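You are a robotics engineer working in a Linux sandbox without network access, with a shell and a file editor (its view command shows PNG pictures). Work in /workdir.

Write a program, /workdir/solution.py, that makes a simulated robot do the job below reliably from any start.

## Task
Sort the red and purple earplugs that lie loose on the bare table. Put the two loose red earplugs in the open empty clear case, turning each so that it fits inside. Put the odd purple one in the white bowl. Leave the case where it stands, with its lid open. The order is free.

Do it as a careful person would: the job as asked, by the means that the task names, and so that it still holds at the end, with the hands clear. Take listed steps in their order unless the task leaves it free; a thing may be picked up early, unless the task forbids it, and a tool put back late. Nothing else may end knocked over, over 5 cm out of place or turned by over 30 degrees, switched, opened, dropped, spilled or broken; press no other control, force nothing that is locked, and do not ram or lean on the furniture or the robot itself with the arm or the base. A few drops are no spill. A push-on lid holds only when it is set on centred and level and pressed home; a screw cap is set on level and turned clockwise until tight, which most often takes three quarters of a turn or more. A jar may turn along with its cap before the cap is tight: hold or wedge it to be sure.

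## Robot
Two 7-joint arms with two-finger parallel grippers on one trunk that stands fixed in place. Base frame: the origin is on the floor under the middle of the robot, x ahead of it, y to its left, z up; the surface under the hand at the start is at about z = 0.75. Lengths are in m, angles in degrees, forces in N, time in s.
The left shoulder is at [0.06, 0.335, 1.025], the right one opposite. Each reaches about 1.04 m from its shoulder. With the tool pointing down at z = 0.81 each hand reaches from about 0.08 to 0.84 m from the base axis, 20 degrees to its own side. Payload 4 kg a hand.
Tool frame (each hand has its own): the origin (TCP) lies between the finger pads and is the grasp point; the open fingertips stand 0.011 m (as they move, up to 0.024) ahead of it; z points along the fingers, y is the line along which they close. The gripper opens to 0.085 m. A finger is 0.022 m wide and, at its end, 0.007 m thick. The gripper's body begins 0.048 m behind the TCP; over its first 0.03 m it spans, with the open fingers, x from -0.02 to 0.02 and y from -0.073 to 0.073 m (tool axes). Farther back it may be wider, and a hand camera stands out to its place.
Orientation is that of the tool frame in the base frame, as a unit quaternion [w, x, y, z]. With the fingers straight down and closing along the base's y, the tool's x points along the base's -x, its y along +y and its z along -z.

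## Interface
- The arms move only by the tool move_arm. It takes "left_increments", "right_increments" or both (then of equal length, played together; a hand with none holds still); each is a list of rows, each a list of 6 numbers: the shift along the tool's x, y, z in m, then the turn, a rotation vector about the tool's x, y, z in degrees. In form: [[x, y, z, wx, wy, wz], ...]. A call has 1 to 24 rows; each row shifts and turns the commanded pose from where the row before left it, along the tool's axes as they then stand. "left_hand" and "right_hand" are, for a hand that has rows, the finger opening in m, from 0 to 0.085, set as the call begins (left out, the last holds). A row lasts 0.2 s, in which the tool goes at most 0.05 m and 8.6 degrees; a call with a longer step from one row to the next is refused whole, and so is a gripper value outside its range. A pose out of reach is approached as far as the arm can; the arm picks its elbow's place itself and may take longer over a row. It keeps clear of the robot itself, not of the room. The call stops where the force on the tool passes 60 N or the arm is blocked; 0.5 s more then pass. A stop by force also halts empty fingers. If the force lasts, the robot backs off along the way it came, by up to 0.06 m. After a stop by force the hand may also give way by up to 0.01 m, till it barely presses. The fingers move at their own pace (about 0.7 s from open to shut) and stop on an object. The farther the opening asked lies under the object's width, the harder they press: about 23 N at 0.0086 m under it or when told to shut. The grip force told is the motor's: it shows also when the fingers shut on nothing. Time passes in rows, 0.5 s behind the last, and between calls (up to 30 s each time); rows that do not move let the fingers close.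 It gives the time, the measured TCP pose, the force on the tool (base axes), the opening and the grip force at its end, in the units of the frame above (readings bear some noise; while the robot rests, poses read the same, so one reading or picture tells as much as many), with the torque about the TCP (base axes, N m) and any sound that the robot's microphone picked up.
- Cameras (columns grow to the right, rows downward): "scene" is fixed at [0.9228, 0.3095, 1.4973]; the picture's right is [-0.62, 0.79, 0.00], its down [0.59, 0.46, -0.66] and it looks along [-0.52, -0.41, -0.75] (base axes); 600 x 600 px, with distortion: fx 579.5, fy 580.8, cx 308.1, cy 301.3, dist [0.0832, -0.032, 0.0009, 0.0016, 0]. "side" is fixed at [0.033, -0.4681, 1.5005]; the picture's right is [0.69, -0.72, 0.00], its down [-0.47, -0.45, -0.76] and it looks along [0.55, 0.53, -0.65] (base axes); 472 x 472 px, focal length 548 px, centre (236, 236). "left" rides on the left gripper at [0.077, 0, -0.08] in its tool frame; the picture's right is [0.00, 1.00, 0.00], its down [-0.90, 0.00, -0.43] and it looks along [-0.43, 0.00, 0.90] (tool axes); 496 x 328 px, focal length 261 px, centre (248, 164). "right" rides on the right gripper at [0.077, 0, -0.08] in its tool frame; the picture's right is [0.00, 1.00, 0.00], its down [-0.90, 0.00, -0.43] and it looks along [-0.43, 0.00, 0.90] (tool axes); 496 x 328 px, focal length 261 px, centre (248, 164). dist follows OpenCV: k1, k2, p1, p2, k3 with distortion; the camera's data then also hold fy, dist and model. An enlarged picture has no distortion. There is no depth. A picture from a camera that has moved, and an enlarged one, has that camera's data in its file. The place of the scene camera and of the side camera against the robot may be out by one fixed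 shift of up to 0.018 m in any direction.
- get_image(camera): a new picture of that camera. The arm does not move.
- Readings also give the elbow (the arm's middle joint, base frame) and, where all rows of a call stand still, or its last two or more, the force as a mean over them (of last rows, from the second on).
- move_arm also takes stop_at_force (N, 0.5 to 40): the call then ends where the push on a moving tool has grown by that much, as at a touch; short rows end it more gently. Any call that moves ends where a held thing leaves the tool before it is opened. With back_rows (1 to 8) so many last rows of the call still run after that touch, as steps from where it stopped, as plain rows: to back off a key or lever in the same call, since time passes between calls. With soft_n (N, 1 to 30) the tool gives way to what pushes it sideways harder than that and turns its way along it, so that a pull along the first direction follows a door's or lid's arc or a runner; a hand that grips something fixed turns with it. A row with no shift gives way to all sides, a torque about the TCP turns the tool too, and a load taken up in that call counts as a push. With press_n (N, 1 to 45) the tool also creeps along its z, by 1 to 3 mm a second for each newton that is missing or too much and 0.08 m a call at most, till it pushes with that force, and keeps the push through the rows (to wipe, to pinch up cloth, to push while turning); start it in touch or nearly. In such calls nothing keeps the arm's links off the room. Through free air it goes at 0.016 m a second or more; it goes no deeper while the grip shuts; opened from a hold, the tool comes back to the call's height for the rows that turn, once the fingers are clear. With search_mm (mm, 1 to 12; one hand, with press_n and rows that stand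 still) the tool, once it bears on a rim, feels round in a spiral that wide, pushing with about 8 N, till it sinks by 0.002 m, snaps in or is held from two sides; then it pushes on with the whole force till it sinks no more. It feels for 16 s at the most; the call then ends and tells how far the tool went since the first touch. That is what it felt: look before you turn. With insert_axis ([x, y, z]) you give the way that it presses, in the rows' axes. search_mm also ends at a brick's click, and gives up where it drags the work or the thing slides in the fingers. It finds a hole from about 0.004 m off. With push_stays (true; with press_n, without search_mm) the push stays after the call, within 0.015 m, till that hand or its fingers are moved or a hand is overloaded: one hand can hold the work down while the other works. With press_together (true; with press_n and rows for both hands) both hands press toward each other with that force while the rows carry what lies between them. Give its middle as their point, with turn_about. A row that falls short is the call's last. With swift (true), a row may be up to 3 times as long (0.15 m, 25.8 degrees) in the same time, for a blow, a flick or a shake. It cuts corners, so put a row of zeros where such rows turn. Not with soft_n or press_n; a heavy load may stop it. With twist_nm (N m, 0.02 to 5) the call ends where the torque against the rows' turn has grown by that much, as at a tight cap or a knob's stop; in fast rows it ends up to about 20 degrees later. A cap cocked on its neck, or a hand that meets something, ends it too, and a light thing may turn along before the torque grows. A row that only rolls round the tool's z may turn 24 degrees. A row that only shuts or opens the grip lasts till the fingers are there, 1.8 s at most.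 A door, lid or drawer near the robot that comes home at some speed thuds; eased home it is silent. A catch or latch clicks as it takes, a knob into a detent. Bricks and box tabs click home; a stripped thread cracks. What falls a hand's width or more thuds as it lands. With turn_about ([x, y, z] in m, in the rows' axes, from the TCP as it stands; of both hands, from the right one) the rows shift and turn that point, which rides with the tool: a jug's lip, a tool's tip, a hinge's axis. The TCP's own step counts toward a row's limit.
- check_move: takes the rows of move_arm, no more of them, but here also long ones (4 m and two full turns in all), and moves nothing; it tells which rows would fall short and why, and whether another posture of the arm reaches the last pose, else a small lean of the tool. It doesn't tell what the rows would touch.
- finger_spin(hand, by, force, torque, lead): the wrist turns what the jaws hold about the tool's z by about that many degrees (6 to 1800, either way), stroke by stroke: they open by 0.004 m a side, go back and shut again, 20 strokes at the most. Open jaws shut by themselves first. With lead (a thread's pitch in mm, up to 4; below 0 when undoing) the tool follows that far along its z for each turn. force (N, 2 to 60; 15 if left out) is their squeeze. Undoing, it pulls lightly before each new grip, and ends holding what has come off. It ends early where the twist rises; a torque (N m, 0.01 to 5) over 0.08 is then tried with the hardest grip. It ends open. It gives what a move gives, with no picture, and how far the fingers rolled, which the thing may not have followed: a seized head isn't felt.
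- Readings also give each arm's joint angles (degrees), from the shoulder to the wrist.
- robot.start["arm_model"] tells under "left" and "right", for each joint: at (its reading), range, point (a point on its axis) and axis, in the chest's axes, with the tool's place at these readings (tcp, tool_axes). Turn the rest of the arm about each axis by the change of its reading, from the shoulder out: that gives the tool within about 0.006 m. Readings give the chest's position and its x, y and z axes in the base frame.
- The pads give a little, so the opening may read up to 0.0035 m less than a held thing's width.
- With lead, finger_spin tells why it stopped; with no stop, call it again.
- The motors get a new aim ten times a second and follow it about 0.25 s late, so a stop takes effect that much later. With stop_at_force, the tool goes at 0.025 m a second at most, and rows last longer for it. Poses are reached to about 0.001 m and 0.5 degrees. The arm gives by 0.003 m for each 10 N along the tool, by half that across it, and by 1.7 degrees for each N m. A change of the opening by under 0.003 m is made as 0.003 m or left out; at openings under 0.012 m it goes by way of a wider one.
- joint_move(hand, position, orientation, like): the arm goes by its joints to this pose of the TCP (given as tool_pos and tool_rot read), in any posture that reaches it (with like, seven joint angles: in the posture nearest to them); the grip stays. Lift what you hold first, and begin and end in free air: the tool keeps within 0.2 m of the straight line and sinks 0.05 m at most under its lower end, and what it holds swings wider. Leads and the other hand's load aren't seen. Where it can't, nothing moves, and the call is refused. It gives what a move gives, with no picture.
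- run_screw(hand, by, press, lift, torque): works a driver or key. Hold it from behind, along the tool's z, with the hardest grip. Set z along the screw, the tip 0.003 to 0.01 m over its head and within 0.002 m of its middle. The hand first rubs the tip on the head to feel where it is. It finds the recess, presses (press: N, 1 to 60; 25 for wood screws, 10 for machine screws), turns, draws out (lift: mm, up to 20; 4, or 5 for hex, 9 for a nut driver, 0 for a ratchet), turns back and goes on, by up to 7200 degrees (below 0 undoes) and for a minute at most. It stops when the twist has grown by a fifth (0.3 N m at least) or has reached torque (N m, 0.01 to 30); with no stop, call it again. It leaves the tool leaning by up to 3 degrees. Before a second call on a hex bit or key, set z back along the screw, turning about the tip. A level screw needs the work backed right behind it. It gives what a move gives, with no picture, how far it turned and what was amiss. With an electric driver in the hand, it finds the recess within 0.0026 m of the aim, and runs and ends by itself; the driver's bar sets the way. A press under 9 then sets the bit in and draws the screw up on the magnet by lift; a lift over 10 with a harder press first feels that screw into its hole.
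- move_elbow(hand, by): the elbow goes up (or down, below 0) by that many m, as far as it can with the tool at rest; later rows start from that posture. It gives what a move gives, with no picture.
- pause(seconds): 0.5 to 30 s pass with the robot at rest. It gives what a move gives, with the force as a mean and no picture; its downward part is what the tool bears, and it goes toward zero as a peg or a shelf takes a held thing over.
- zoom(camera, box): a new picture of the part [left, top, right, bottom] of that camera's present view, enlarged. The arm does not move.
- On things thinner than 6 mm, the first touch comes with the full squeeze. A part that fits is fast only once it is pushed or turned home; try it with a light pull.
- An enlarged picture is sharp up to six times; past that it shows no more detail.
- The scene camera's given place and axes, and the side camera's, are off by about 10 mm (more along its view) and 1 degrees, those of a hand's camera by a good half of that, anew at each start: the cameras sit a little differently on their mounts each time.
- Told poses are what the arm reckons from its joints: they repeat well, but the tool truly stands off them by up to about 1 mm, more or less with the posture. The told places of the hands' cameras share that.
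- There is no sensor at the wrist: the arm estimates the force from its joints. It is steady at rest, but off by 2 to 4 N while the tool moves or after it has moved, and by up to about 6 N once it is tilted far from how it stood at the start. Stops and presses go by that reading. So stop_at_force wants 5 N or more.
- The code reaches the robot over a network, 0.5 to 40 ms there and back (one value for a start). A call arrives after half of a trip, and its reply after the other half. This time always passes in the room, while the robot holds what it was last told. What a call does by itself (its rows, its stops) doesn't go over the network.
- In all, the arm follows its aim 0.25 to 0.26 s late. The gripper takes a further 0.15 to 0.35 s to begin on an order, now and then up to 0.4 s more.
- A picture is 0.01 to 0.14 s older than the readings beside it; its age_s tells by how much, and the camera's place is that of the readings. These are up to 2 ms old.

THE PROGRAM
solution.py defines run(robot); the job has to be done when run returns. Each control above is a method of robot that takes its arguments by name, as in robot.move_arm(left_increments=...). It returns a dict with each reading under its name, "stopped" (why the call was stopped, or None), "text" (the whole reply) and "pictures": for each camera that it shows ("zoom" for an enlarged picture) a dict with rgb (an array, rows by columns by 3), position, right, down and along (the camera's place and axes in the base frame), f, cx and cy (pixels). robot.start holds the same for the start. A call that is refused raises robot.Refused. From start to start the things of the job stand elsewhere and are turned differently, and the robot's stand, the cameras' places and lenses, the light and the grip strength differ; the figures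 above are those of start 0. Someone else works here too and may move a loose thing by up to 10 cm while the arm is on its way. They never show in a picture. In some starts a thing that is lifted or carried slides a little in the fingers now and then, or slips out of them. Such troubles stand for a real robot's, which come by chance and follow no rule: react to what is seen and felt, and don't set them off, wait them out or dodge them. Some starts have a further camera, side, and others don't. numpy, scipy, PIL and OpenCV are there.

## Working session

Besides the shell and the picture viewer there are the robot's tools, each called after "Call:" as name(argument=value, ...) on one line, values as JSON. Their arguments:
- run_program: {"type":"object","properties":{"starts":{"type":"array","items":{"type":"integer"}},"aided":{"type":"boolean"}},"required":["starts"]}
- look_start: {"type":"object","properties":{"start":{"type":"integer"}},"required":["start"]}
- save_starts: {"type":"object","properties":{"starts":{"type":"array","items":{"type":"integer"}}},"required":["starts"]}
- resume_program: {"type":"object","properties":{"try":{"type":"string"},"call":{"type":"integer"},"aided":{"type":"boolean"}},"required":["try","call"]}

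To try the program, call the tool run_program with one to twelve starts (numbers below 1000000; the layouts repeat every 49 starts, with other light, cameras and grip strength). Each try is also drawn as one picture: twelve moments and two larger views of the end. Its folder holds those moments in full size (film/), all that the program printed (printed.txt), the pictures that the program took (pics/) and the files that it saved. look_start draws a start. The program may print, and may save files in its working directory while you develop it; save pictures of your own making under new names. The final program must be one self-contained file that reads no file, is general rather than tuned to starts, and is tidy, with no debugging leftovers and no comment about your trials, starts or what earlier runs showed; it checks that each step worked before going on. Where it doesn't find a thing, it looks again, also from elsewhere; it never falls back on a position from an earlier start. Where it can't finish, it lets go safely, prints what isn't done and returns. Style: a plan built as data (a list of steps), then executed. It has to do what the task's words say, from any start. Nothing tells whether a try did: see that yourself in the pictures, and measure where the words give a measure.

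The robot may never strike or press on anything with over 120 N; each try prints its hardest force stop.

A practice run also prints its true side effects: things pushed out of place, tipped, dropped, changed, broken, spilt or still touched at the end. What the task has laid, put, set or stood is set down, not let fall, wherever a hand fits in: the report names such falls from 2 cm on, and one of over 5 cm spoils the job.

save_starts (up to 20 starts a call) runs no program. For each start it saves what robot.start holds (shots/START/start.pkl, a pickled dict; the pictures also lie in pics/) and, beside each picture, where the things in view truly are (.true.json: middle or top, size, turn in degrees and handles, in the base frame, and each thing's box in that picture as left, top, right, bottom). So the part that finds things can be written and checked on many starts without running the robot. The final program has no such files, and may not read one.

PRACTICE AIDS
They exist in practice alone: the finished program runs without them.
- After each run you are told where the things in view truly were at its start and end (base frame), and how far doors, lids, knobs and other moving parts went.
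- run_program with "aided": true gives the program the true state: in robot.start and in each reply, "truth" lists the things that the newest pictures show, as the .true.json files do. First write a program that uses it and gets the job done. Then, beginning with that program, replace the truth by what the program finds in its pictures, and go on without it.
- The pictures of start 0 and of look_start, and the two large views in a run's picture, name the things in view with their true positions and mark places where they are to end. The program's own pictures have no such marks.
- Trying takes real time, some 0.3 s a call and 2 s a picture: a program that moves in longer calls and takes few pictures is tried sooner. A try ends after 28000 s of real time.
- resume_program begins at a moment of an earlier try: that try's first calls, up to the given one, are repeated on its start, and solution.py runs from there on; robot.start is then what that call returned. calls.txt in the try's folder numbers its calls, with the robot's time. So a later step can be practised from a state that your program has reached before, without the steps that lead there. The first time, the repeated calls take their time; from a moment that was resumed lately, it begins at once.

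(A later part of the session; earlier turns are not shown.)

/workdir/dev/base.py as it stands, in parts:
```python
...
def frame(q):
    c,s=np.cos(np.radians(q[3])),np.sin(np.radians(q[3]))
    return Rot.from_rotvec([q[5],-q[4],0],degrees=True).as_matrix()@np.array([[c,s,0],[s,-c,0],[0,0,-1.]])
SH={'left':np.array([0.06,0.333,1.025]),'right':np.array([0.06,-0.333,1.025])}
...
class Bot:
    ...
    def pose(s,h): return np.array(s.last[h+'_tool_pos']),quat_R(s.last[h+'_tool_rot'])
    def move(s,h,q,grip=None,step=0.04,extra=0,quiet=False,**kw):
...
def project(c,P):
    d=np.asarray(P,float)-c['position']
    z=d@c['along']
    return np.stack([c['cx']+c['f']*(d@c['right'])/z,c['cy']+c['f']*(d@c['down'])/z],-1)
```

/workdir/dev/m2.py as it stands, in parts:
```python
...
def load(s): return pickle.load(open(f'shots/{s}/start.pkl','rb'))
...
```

View /workdir/dev/a.png

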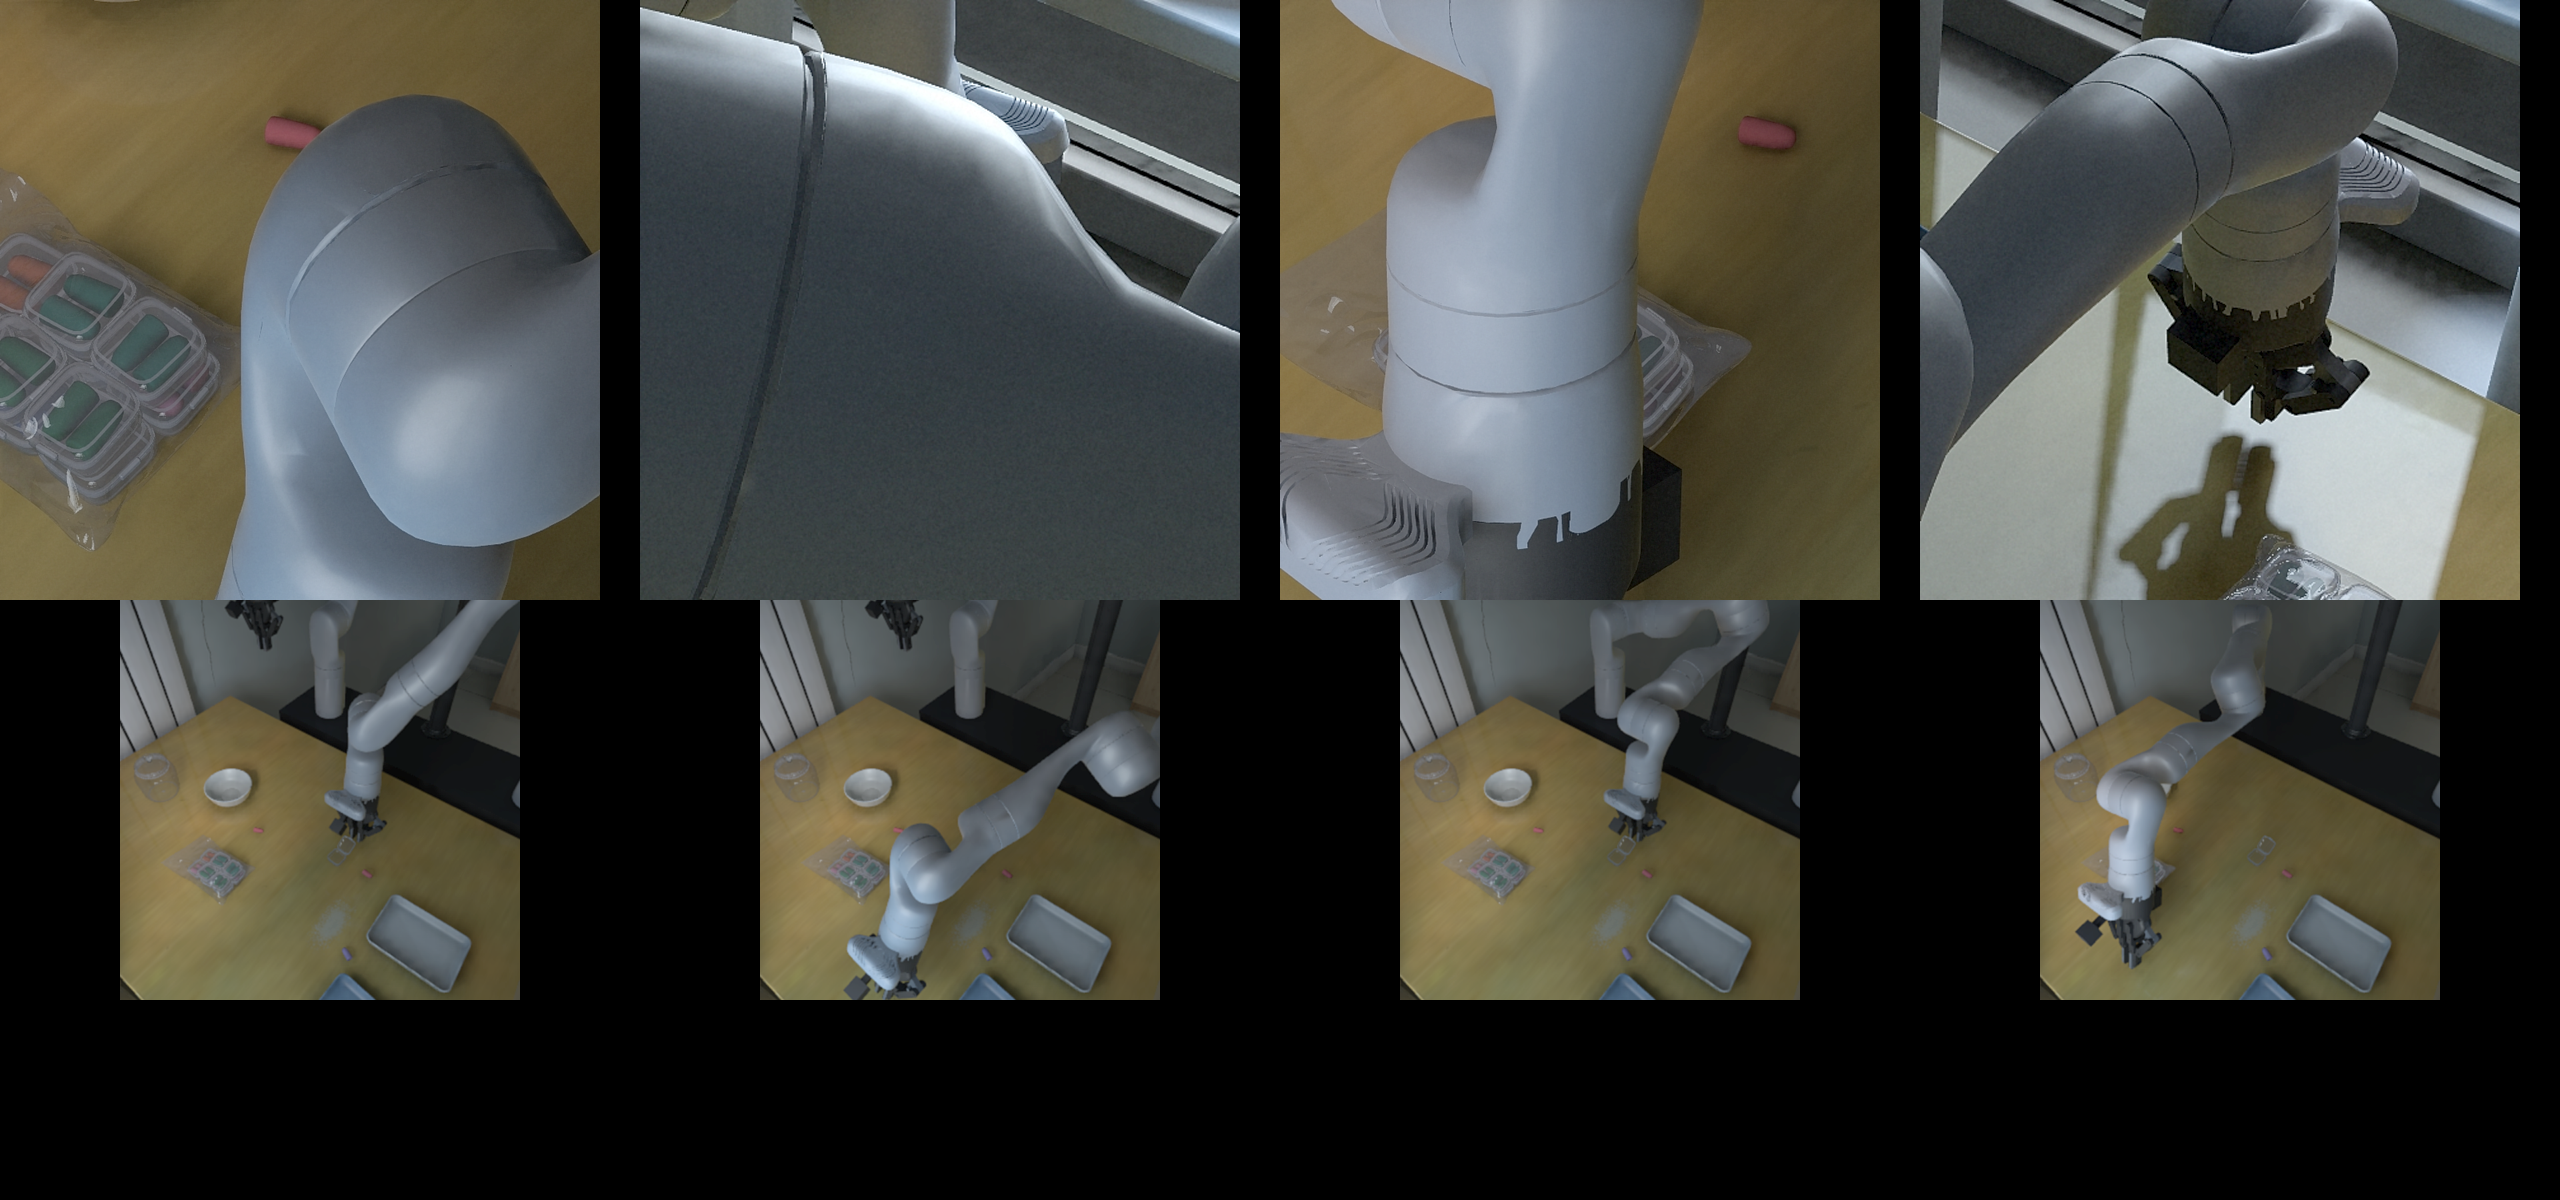

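```bash
cd /workdir
cat dev/base.py > solution.py; cat >> solution.py <<'E'
import json
def view_pose(h,P,yaw,sx,depth):
    d=np.array(P[:2])-SH[h][:2]; d/=np.linalg.norm(d)
    for t in range(0,60):
        q=np.array([*P,yaw,*(t*d)]); R=frame(q); q[:3]-=R@[sx,0,depth]
        if np.linalg.norm(q[:3]-0.3095*R[:,2]-SH[h])<0.722: return q
def run(robot):
    b=Bot(robot); out=[]
    T=robot.start['truth']
    park={'right':[0.36,-0.48,1.0,0,0,0],'left':[0.36,0.48,1.0,0,0,0]}
    for h in park:
        b.move(h,park[h],grip=0.02,quiet=True); e=b.last[h+'_elbow']
        b.last=robot.move_elbow(hand=h,by=0.2); print(e,b.last[h+'_elbow'],b.last[h+'_joint angles'],b.last[h+'_tool_pos'])
    def keep(tag,r,name): out.append(dict(tag=tag,pic=r['pictures'][name],state={k:v for k,v in b.last.items() if k not in('pictures','truth','text')})); return r['pictures'][name]
    for cam in ('scene','side'):
        if cam not in robot.start['pictures']: continue
        c=keep(cam,robot.get_image(camera=cam),cam); H,W=c['rgb'].shape[:2]
        u=project(c,[[x,y,0.75] for x in(0.42,0.92) for y in(-0.38,0.42)])
        lo=np.clip(u.min(0),0,W); hi=np.clip(u.max(0),0,W); s=(hi-lo).max()*0.54
        if cam=='scene':
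          for x in (lo[0],hi[0]-s):
            for y in (lo[1],hi[1]-s):
                keep(cam+'_tile',robot.zoom(camera=cam,box=[int(x),int(y),int(x+s),int(y+s)]),'zoom')
    things=[t for t in T if t['name'] in('spare case','bowl') or(t['name']=='earplug' and t['centre'][2]<0.7565)]
    for h,sg in(('left',1),('right',-1)):
        for t in things:
            P=np.array(t['centre'])
            if (P[1]>=0)!=(sg>0): continue
            q=view_pose(h,P,0,0.03,0.15 if t['name']!='bowl' else 0.22)
            b.move(h,[*b.cmd[h][:2],max(b.cmd[h][2],q[2]),*b.cmd[h][3:]],quiet=True)
            b.move(h,[*q[:2],b.cmd[h][2],*q[3:]],quiet=True); b.move(h,q,quiet=True)
            c=keep(t['name']+'_wide',robot.get_image(camera=h),h); out[-1].update(thing=t,hand=h)
            if t['name']=='bowl': continue
            def z(tag,c,s):
                u=project(c,P); keep(t['name']+tag,robot.zoom(camera=h,box=[int(u[0]-s*.756),int(u[1]-s/2),int(u[0]+s*.756),int(u[1]+s/2)]),'zoom'); out[-1].update(thing=t,hand=h)
            z('_zoom',c,130)
            if t['name']=='spare case':
                y0=(t['yaw']+90+90)%180-90
                for yaw in (y0,y0-90*np.sign(y0)):
                    b.move(h,view_pose(h,P,yaw,0.01,0.085),quiet=True)
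                    p,R=b.pose(h)
                    c=dict(position=p+R@[0.077,0,-0.08],right=R@[0,1,0],down=R@[-0.9028,0,-0.43],along=R@[-0.43,0,0.9028],f=260.7,cx=248,cy=164)
                    z('_close',c,150)
                b.move(h,q,quiet=True)
        b.move(h,[*b.cmd[h][:2],1.0,*b.cmd[h][3:]] if b.cmd[h][0]<0.6 else [0.6,b.cmd[h][1],1.0,0,0,0],quiet=True)
        b.move(h,park[h],quiet=True)
    pickle.dump(dict(views=out,truth=T),open('out.pkl','wb'))
E
```

```text
(no output)
```

Call:
run_program(starts=[1,4,5,7], aided=true)

```text
start 1: the program ran to its end; ended at 49 s after 43 calls; force stops 0; side effects: none; picture: runs/006_start1/film.png
truly, at the start (base frame, m): earplug middle [0.484, -0.015, 0.755], turned -128.0 degrees; spare case middle [0.799, 0.084, 0.755], turned 11.0 degrees; earplug middle [0.69, 0.376, 0.755], turned -70.0 degrees; earplug middle [0.686, 0.163, 0.755], turned 28.0 degrees; bowl middle [0.5, -0.172, 0.773], turned -48.0 degrees; sorting tray middle [0.58, 0.33, 0.761], turned -88.0 degrees; case lid middle [0.694, -0.063, 0.784], turned to -0.0 degrees (shut 0.0, open 170.0); case lid middle [0.695, -0.1, 0.784], turned to -0.0 degrees (shut 0.0, open 170.0); earplug middle [0.689, -0.102, 0.775], turned -79.0 degrees; earplug middle [0.694, -0.07, 0.775], turned 3.0 degrees; earplug middle [0.693, -0.056, 0.775], turned -177.0 degrees; earplug case middle [0.694, -0.063, 0.773], turned -90.0 degrees; earplug case middle [0.696, -0.1, 0.773], turned -172.0 degrees; earplug middle [0.702, -0.099, 0.775], turned 101.0 degrees; earplug middle [0.755, 0.341, 0.76]; case lid middle [0.694, -0.059, 0.766], turned to -0.0 degrees (shut 0.0, open 170.0)
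truly, at the end (base frame, m): earplug middle [0.484, -0.015, 0.755], turned -128.0 degrees; spare case middle [0.799, 0.084, 0.755], turned 11.0 degrees; earplug middle [0.69, 0.376, 0.755], turned -70.0 degrees; earplug middle [0.686, 0.163, 0.755], turned 28.0 degrees; bowl middle [0.5, -0.172, 0.773], turned -48.0 degrees; jar lid middle [0.63, -0.4, 0.859], turned 180.0 degrees; knobbed jar middle [0.63, -0.4, 0.8], turned 180.0 degrees; spare zip bag middle [0.577, 0.603, 0.751]; sorting tray middle [0.58, 0.33, 0.761], turned -88.0 degrees
truly, parts that move: case lid turns from 0 (shut) to 170 (open) degrees: -0 at the start, -0 to -0 on the way, -0 at the end; case lid turns from 0 (shut) to 170 (open) degrees: -0 at the start, -0 to -0 on the way, -0 at the end; case lid turns from 0 (shut) to 170 (open) degrees: -0 at the start, -0 to -0 on the way, -0 at the end; case lid turns from 0 (shut) to 170 (open) degrees: 145.3 at the start, 145.3 to 145.3 on the way, 145.3 at the end; case lid turns from 0 (shut) to 170 (open) degrees: -0 at the start, -0 to -0 on the way, -0 at the end; case lid turns from 0 (shut) to 170 (open) degrees: -0 at the start, -0 to -0 on the way, -0 at the end; kitchen scale tare button slides from 0 (shut) to 2 (open) mm: -0 at the start, -0 to -0 on the way, -0 at the end; case lid turns from 0 (shut) to 170 (open) degrees: -0 at the start, -0 to -0 on the way, -0 at the end
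[0.111, -0.3439, 1.442] [0.111, -0.3439, 1.442] [-8.7, 6.8, 20.4, 108.7, -2.6, 65.1, 29.8] [0.3597, -0.4799, 0.9995]
[0.091, 0.381, 1.4411] [0.091, 0.381, 1.4411] [-52.8, 8.5, -29.6, 107.7, 4.7, 64.7, 21.3] [0.3596, 0.4799, 0.9991]

start 4: the program crashed; ended at 12 s after 6 calls; force stops 0; side effects: none; picture: runs/006_start4/film.png
truly, at the start (base frame, m): earplug middle [0.715, 0.013, 0.755], turned 48.0 degrees; spare case middle [0.796, -0.017, 0.755], turned -34.0 degrees; earplug middle [0.758, 0.1, 0.755], turned 84.0 degrees; earplug middle [0.622, 0.116, 0.755], turned -158.0 degrees; bowl middle [0.546, -0.246, 0.773], turned 0.0 degrees; sorting tray middle [0.58, 0.23, 0.761], turned -88.0 degrees; case lid middle [0.695, -0.2, 0.784], turned to -0.0 degrees (shut 0.0, open 170.0); earplug middle [0.689, -0.202, 0.775], turned -79.0 degrees; case lid middle [0.694, -0.163, 0.784], turned to -0.0 degrees (shut 0.0, open 170.0); jar lid middle [0.63, -0.5, 0.859], turned 180.0 degrees; earplug case middle [0.695, -0.2, 0.773], turned -172.0 degrees; case lid middle [0.697, -0.237, 0.766], turned to -0.0 degrees (shut 0.0, open 170.0); earplug middle [0.702, -0.199, 0.775], turned 101.0 degrees; earplug middle [0.694, -0.17, 0.775], turned 3.0 degrees; earplug middle [0.691, -0.239, 0.758], turned -80.0 degrees; case lid middle [0.695, -0.196, 0.766], turned to -0.0 degrees (shut 0.0, open 170.0)
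truly, at the end (base frame, m): earplug middle [0.715, 0.013, 0.755], turned 48.0 degrees; spare case middle [0.796, -0.017, 0.755], turned -34.0 degrees; earplug middle [0.758, 0.1, 0.755], turned 84.0 degrees; earplug middle [0.622, 0.116, 0.755], turned -158.0 degrees; bowl middle [0.546, -0.246, 0.773], turned 0.0 degrees; jar lid middle [0.63, -0.5, 0.859], turned 180.0 degrees; spare zip bag middle [0.577, 0.503, 0.751]; knobbed jar middle [0.63, -0.5, 0.8], turned 180.0 degrees; sorting tray middle [0.58, 0.23, 0.761], turned -88.0 degrees; kitchen scale tare button middle [0.729, 0.445, 0.769], slid to -0.0 (shut 0.0, open 0.002)
truly, parts that move: case lid turns from 0 (shut) to 170 (open) degrees: -0 at the start, -0 to -0 on the way, -0 at the end; case lid turns from 0 (shut) to 170 (open) degrees: -0 at the start, -0 to -0 on the way, -0 at the end; case lid turns from 0 (shut) to 170 (open) degrees: -0 at the start, -0 to -0 on the way, -0 at the end; case lid turns from 0 (shut) to 170 (open) degrees: -0 at the start, -0 to -0 on the way, -0 at the end; kitchen scale tare button slides from 0 (shut) to 2 (open) mm: -0 at the start, -0 to -0 on the way, -0 at the end
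[0.0939, -0.382, 1.4409] [0.0939, -0.382, 1.4409] [-51.1, 8.9, -27.4, 107.3, 4.0, 65.1, 22.2] [0.3603, -0.4802, 0.9982]
[0.1031, 0.3559, 1.443] [0.1031, 0.3559, 1.443] [-24.8, 6.7, 2.4, 108.3, -0.4, 64.9, 27.5] [0.3597, 0.4801, 1.0001]
Traceback (most recent call last):
  File "solution.py", line 62, in run
    keep(cam+'_tile',robot.zoom(camera=cam,box=[int(x),int(y),int(x+s),int(y+s)]),'zoom')
                     ~~~~~~~~~~^^^^^^^^^^^^^^^^^^^^^^^^^^^^^^^^^^^^^^^^^^^^^^^^^^
Refused: 619 is not a number from 0 to 600

start 5: the program crashed; ended at 13 s after 15 calls; force stops 0; side effects: none; picture: runs/006_start5/film.png
truly, at the start (base frame, m): earplug middle [0.527, -0.141, 0.755], turned -26.0 degrees; spare case middle [0.769, 0.077, 0.755], turned 47.0 degrees; earplug middle [0.538, 0.147, 0.755], turned -56.0 degrees; earplug middle [0.532, 0.336, 0.755], turned 39.0 degrees; bowl middle [0.664, 0.039, 0.773], turned 2.0 degrees; sorting tray middle [0.63, 0.28, 0.761], turned -88.0 degrees; spare zip bag middle [0.627, 0.553, 0.751]; kitchen scale tare button middle [0.779, 0.495, 0.769], slid to -0.0 (shut 0.0, open 0.002); earplug middle [0.805, 0.291, 0.76]; earplug middle [0.816, 0.336, 0.76]; case lid middle [0.744, -0.113, 0.784], turned to -0.0 degrees (shut 0.0, open 170.0); earplug middle [0.743, -0.106, 0.775], turned -177.0 degrees; earplug middle [0.744, -0.12, 0.775], turned 3.0 degrees; case lid middle [0.745, -0.15, 0.784], turned to -0.0 degrees (shut 0.0, open 170.0); earplug middle [0.739, -0.152, 0.775], turned -79.0 degrees; earplug case middle [0.744, -0.113, 0.773], turned -90.0 degrees
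truly, at the end (base frame, m): earplug middle [0.527, -0.141, 0.755], turned -26.0 degrees; spare case middle [0.769, 0.077, 0.755], turned 47.0 degrees; earplug middle [0.538, 0.147, 0.755], turned -56.0 degrees; earplug middle [0.532, 0.336, 0.755], turned 39.0 degrees; bowl middle [0.664, 0.039, 0.773], turned 2.0 degrees; jar lid middle [0.68, -0.45, 0.859], turned 180.0 degrees; knobbed jar middle [0.68, -0.45, 0.8], turned 180.0 degrees
truly, parts that move: kitchen scale tare button slides from 0 (shut) to 2 (open) mm: -0 at the start, -0 to -0 on the way, -0 at the end; case lid turns from 0 (shut) to 170 (open) degrees: -0 at the start, -0 to -0 on the way, -0 at the end; case lid turns from 0 (shut) to 170 (open) degrees: -0 at the start, -0 to -0 on the way, -0 at the end
[0.1091, -0.3439, 1.4421] [0.109, -0.343, 1.4428] [-8.8, 6.6, 20.4, 108.8, -2.7, 65.1, 29.9] [0.3587, -0.4796, 1.0]
[0.3979, 0.1401, 1.1891] [0.3981, 0.1407, 1.19] [31.5, 66.2, 123.8, 96.3, -58.9, 117.4, -175.3] [0.4508, 0.4172, 1.0204]
Traceback (most recent call last):
  File "solution.py", line 75, in run
    z('_zoom',c,130)
    ~^^^^^^^^^^^^^^^
  File "solution.py", line 74, in z
    u=project(c,P); keep(t['name']+tag,robot.zoom(camera=h,box=[int(u[0]-s*.756),int(u[1]-s/2),int(u[0]+s*.756),int(u[1]+s/2)]),'zoom'); out[-1].update(thing=t,hand=h)
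                                       ~~~~~~~~~~^^^^^^^^^^^^^^^^^^^^^^^^^^^^^^^^^^^^^^^^^^^^^^^^^^^^^^^^^^^^^^^^^^^^^^^^^^^^^^
Refused: -387 is not a number from 0 to 496

start 7: the program ran to its end; ended at 50 s after 43 calls; force stops 0; side effects: none; picture: runs/006_start7/film.png
truly, at the start (base frame, m): earplug middle [0.804, -0.044, 0.755], turned 78.0 degrees; spare case middle [0.676, -0.046, 0.755], turned -110.0 degrees; earplug middle [0.845, 0.165, 0.755], turned -143.0 degrees; earplug middle [0.538, 0.353, 0.755], turned 170.0 degrees; bowl middle [0.562, -0.083, 0.773], turned 115.0 degrees; sorting tray middle [0.63, 0.28, 0.761], turned -88.0 degrees; case lid middle [0.745, -0.15, 0.784], turned to -0.0 degrees (shut 0.0, open 170.0); earplug middle [0.739, -0.152, 0.775], turned -79.0 degrees; case lid middle [0.744, -0.113, 0.784], turned to -0.0 degrees (shut 0.0, open 170.0); earplug middle [0.744, -0.12, 0.775], turned 3.0 degrees; case lid middle [0.709, -0.059, 0.767], turned to 145.3 degrees (shut 0.0, open 170.0); earplug case middle [0.745, -0.15, 0.773], turned -172.0 degrees; earplug middle [0.743, -0.106, 0.775], turned -177.0 degrees; earplug middle [0.752, -0.149, 0.775], turned 101.0 degrees; earplug case middle [0.744, -0.113, 0.773], turned -90.0 degrees; case lid middle [0.745, -0.146, 0.766], turned to -0.0 degrees (shut 0.0, open 170.0)
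truly, at the end (base frame, m): earplug middle [0.804, -0.044, 0.755], turned 78.0 degrees; spare case middle [0.676, -0.046, 0.755], turned -110.0 degrees; earplug middle [0.845, 0.165, 0.755], turned -143.0 degrees; earplug middle [0.538, 0.353, 0.755], turned 170.0 degrees; bowl middle [0.562, -0.083, 0.773], turned 115.0 degrees; jar lid middle [0.68, -0.45, 0.859], turned 180.0 degrees; spare zip bag middle [0.627, 0.553, 0.751]; knobbed jar middle [0.68, -0.45, 0.8], turned 180.0 degrees; sorting tray middle [0.63, 0.28, 0.761], turned -88.0 degrees
truly, parts that move: case lid turns from 0 (shut) to 170 (open) degrees: -0 at the start, -0 to -0 on the way, -0 at the end; case lid turns from 0 (shut) to 170 (open) degrees: -0 at the start, -0 to -0 on the way, -0 at the end; case lid turns from 0 (shut) to 170 (open) degrees: 145.3 at the start, 145.3 to 145.3 on the way, 145.3 at the end; case lid turns from 0 (shut) to 170 (open) degrees: -0 at the start, -0 to -0 on the way, -0 at the end; case lid turns from 0 (shut) to 170 (open) degrees: 145.3 at the start, 145.3 to 145.3 on the way, 145.3 at the end; kitchen scale tare button slides from 0 (shut) to 2 (open) mm: -0 at the start, -0 to -0 on the way, -0 at the end; case lid turns from 0 (shut) to 170 (open) degrees: -0 at the start, -0 to -0 on the way, -0 at the end; case lid turns from 0 (shut) to 170 (open) degrees: -0 at the start, -0 to -0 on the way, -0 at the end
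[0.1009, -0.3599, 1.443] [0.101, -0.3591, 1.443] [-29.6, 6.9, -3.2, 108.1, 0.4, 65.0, 26.4] [0.3596, -0.4795, 1.0004]
[0.1059, 0.3531, 1.4419] [0.1059, 0.3531, 1.4419] [-20.7, 6.9, 7.1, 108.4, -1.0, 64.9, 28.1] [0.3597, 0.4806, 0.999]
```

```bash
cd /workdir; python3 -c "
import pickle
for s in range(30):
    st=pickle.load(open(f'shots/{s}/start.pkl','rb')); print(s,[round(x) for x in st['left_joint angles']],[round(x) for x in st['right_joint angles']],st['left_tool_rot'],st['right_tool_rot'])
" | awk 'NR%3==0'
python3 - <<'E'
s=open('/workdir/solution.py').read()
s=s.replace("""        b.move(h,park[h],grip=0.02,quiet=True); e=b.last[h+'_elbow']
        b.last=robot.move_elbow(hand=h,by=0.2); print(e,b.last[h+'_elbow'],b.last[h+'_joint angles'],b.last[h+'_tool_pos'])
""","""        b.last=robot.joint_move(hand=h,position=park[h][:3],orientation=[0,1,0,0],like=[-20,10,0,105,0,65,20]); print(b.last[h+'_elbow'],b.last[h+'_joint angles'],b.last[h+'_tool_pos'],b.last['time'])
        b.cmd[h]=np.array([*b.last[h+'_tool_pos'],0,0,0]); b.move(h,park[h],grip=0.02,quiet=True)
""")
s=s.replace("box=[int(x),int(y),int(x+s),int(y+s)]","box=[int(v) for v in np.clip([x,y,x+s,y+s],0,W)]")
open('/workdir/solution.py','w').write(s)
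E
cp solution.py dev/collect.py
```

```text
2 [-35, 26, -83, 86, 26, 91, 133] [-27, 32, -67, 82, 29, 85, 141] [0.0, 0.001, 1.0, 0.0] [0.001, 0.001, 1.0, 0.001]
5 [28, 27, 53, 83, -21, 81, -155] [21, 23, -18, 74, 7, 84, 141] [-0.001, -0.001, 1.0, 0.001] [0.0, 0.002, 1.0, 0.0]
8 [-12, 22, -55, 83, 18, 84, 137] [-28, 30, -67, 79, 28, 88, 143] [0.0, 0.0, 1.0, 0.0] [0.001, 0.001, 1.0, 0.0]
11 [-8, 25, -35, 83, 14, 77, 153] [-13, 17, -48, 86, 13, 83, 144] [0.0, 0.001, 1.0, 0.0] [0.0, 0.001, 1.0, 0.001]
14 [-9, 22, -29, 89, 11, 72, 158] [-9, 18, -45, 87, 13, 80, 143] [0.0, 0.001, 1.0, 0.0] [0.001, 0.0, 1.0, 0.0]
17 [-28, 7, -47, 90, 5, 85, 160] [-4, 18, -41, 82, 12, 84, 144] [0.0, 0.0, 1.0, 0.0] [0.0, 0.0, 1.0, 0.0]
20 [-39, 27, -87, 89, 27, 89, 132] [-17, 28, -52, 78, 22, 85, 146] [-0.001, 0.0, 1.0, 0.001] [0.001, 0.001, 1.0, 0.0]
23 [-25, 22, -66, 88, 20, 83, 138] [-22, 13, -51, 88, 10, 84, 150] [0.0, -0.001, 1.0, 0.0] [0.001, 0.001, 1.0, 0.001]
26 [-8, 20, -27, 87, 9, 75, 161] [-8, 18, -45, 85, 13, 82, 143] [0.001, 0.0, 1.0, 0.0] [0.0, 0.0, 1.0, 0.001]
29 [-46, 25, -74, 86, 24, 86, 152] [-7, 32, -46, 76, 22, 82, 142] [0.001, 0.0, 1.0, 0.0] [0.0, 0.0, 1.0, 0.0]
```

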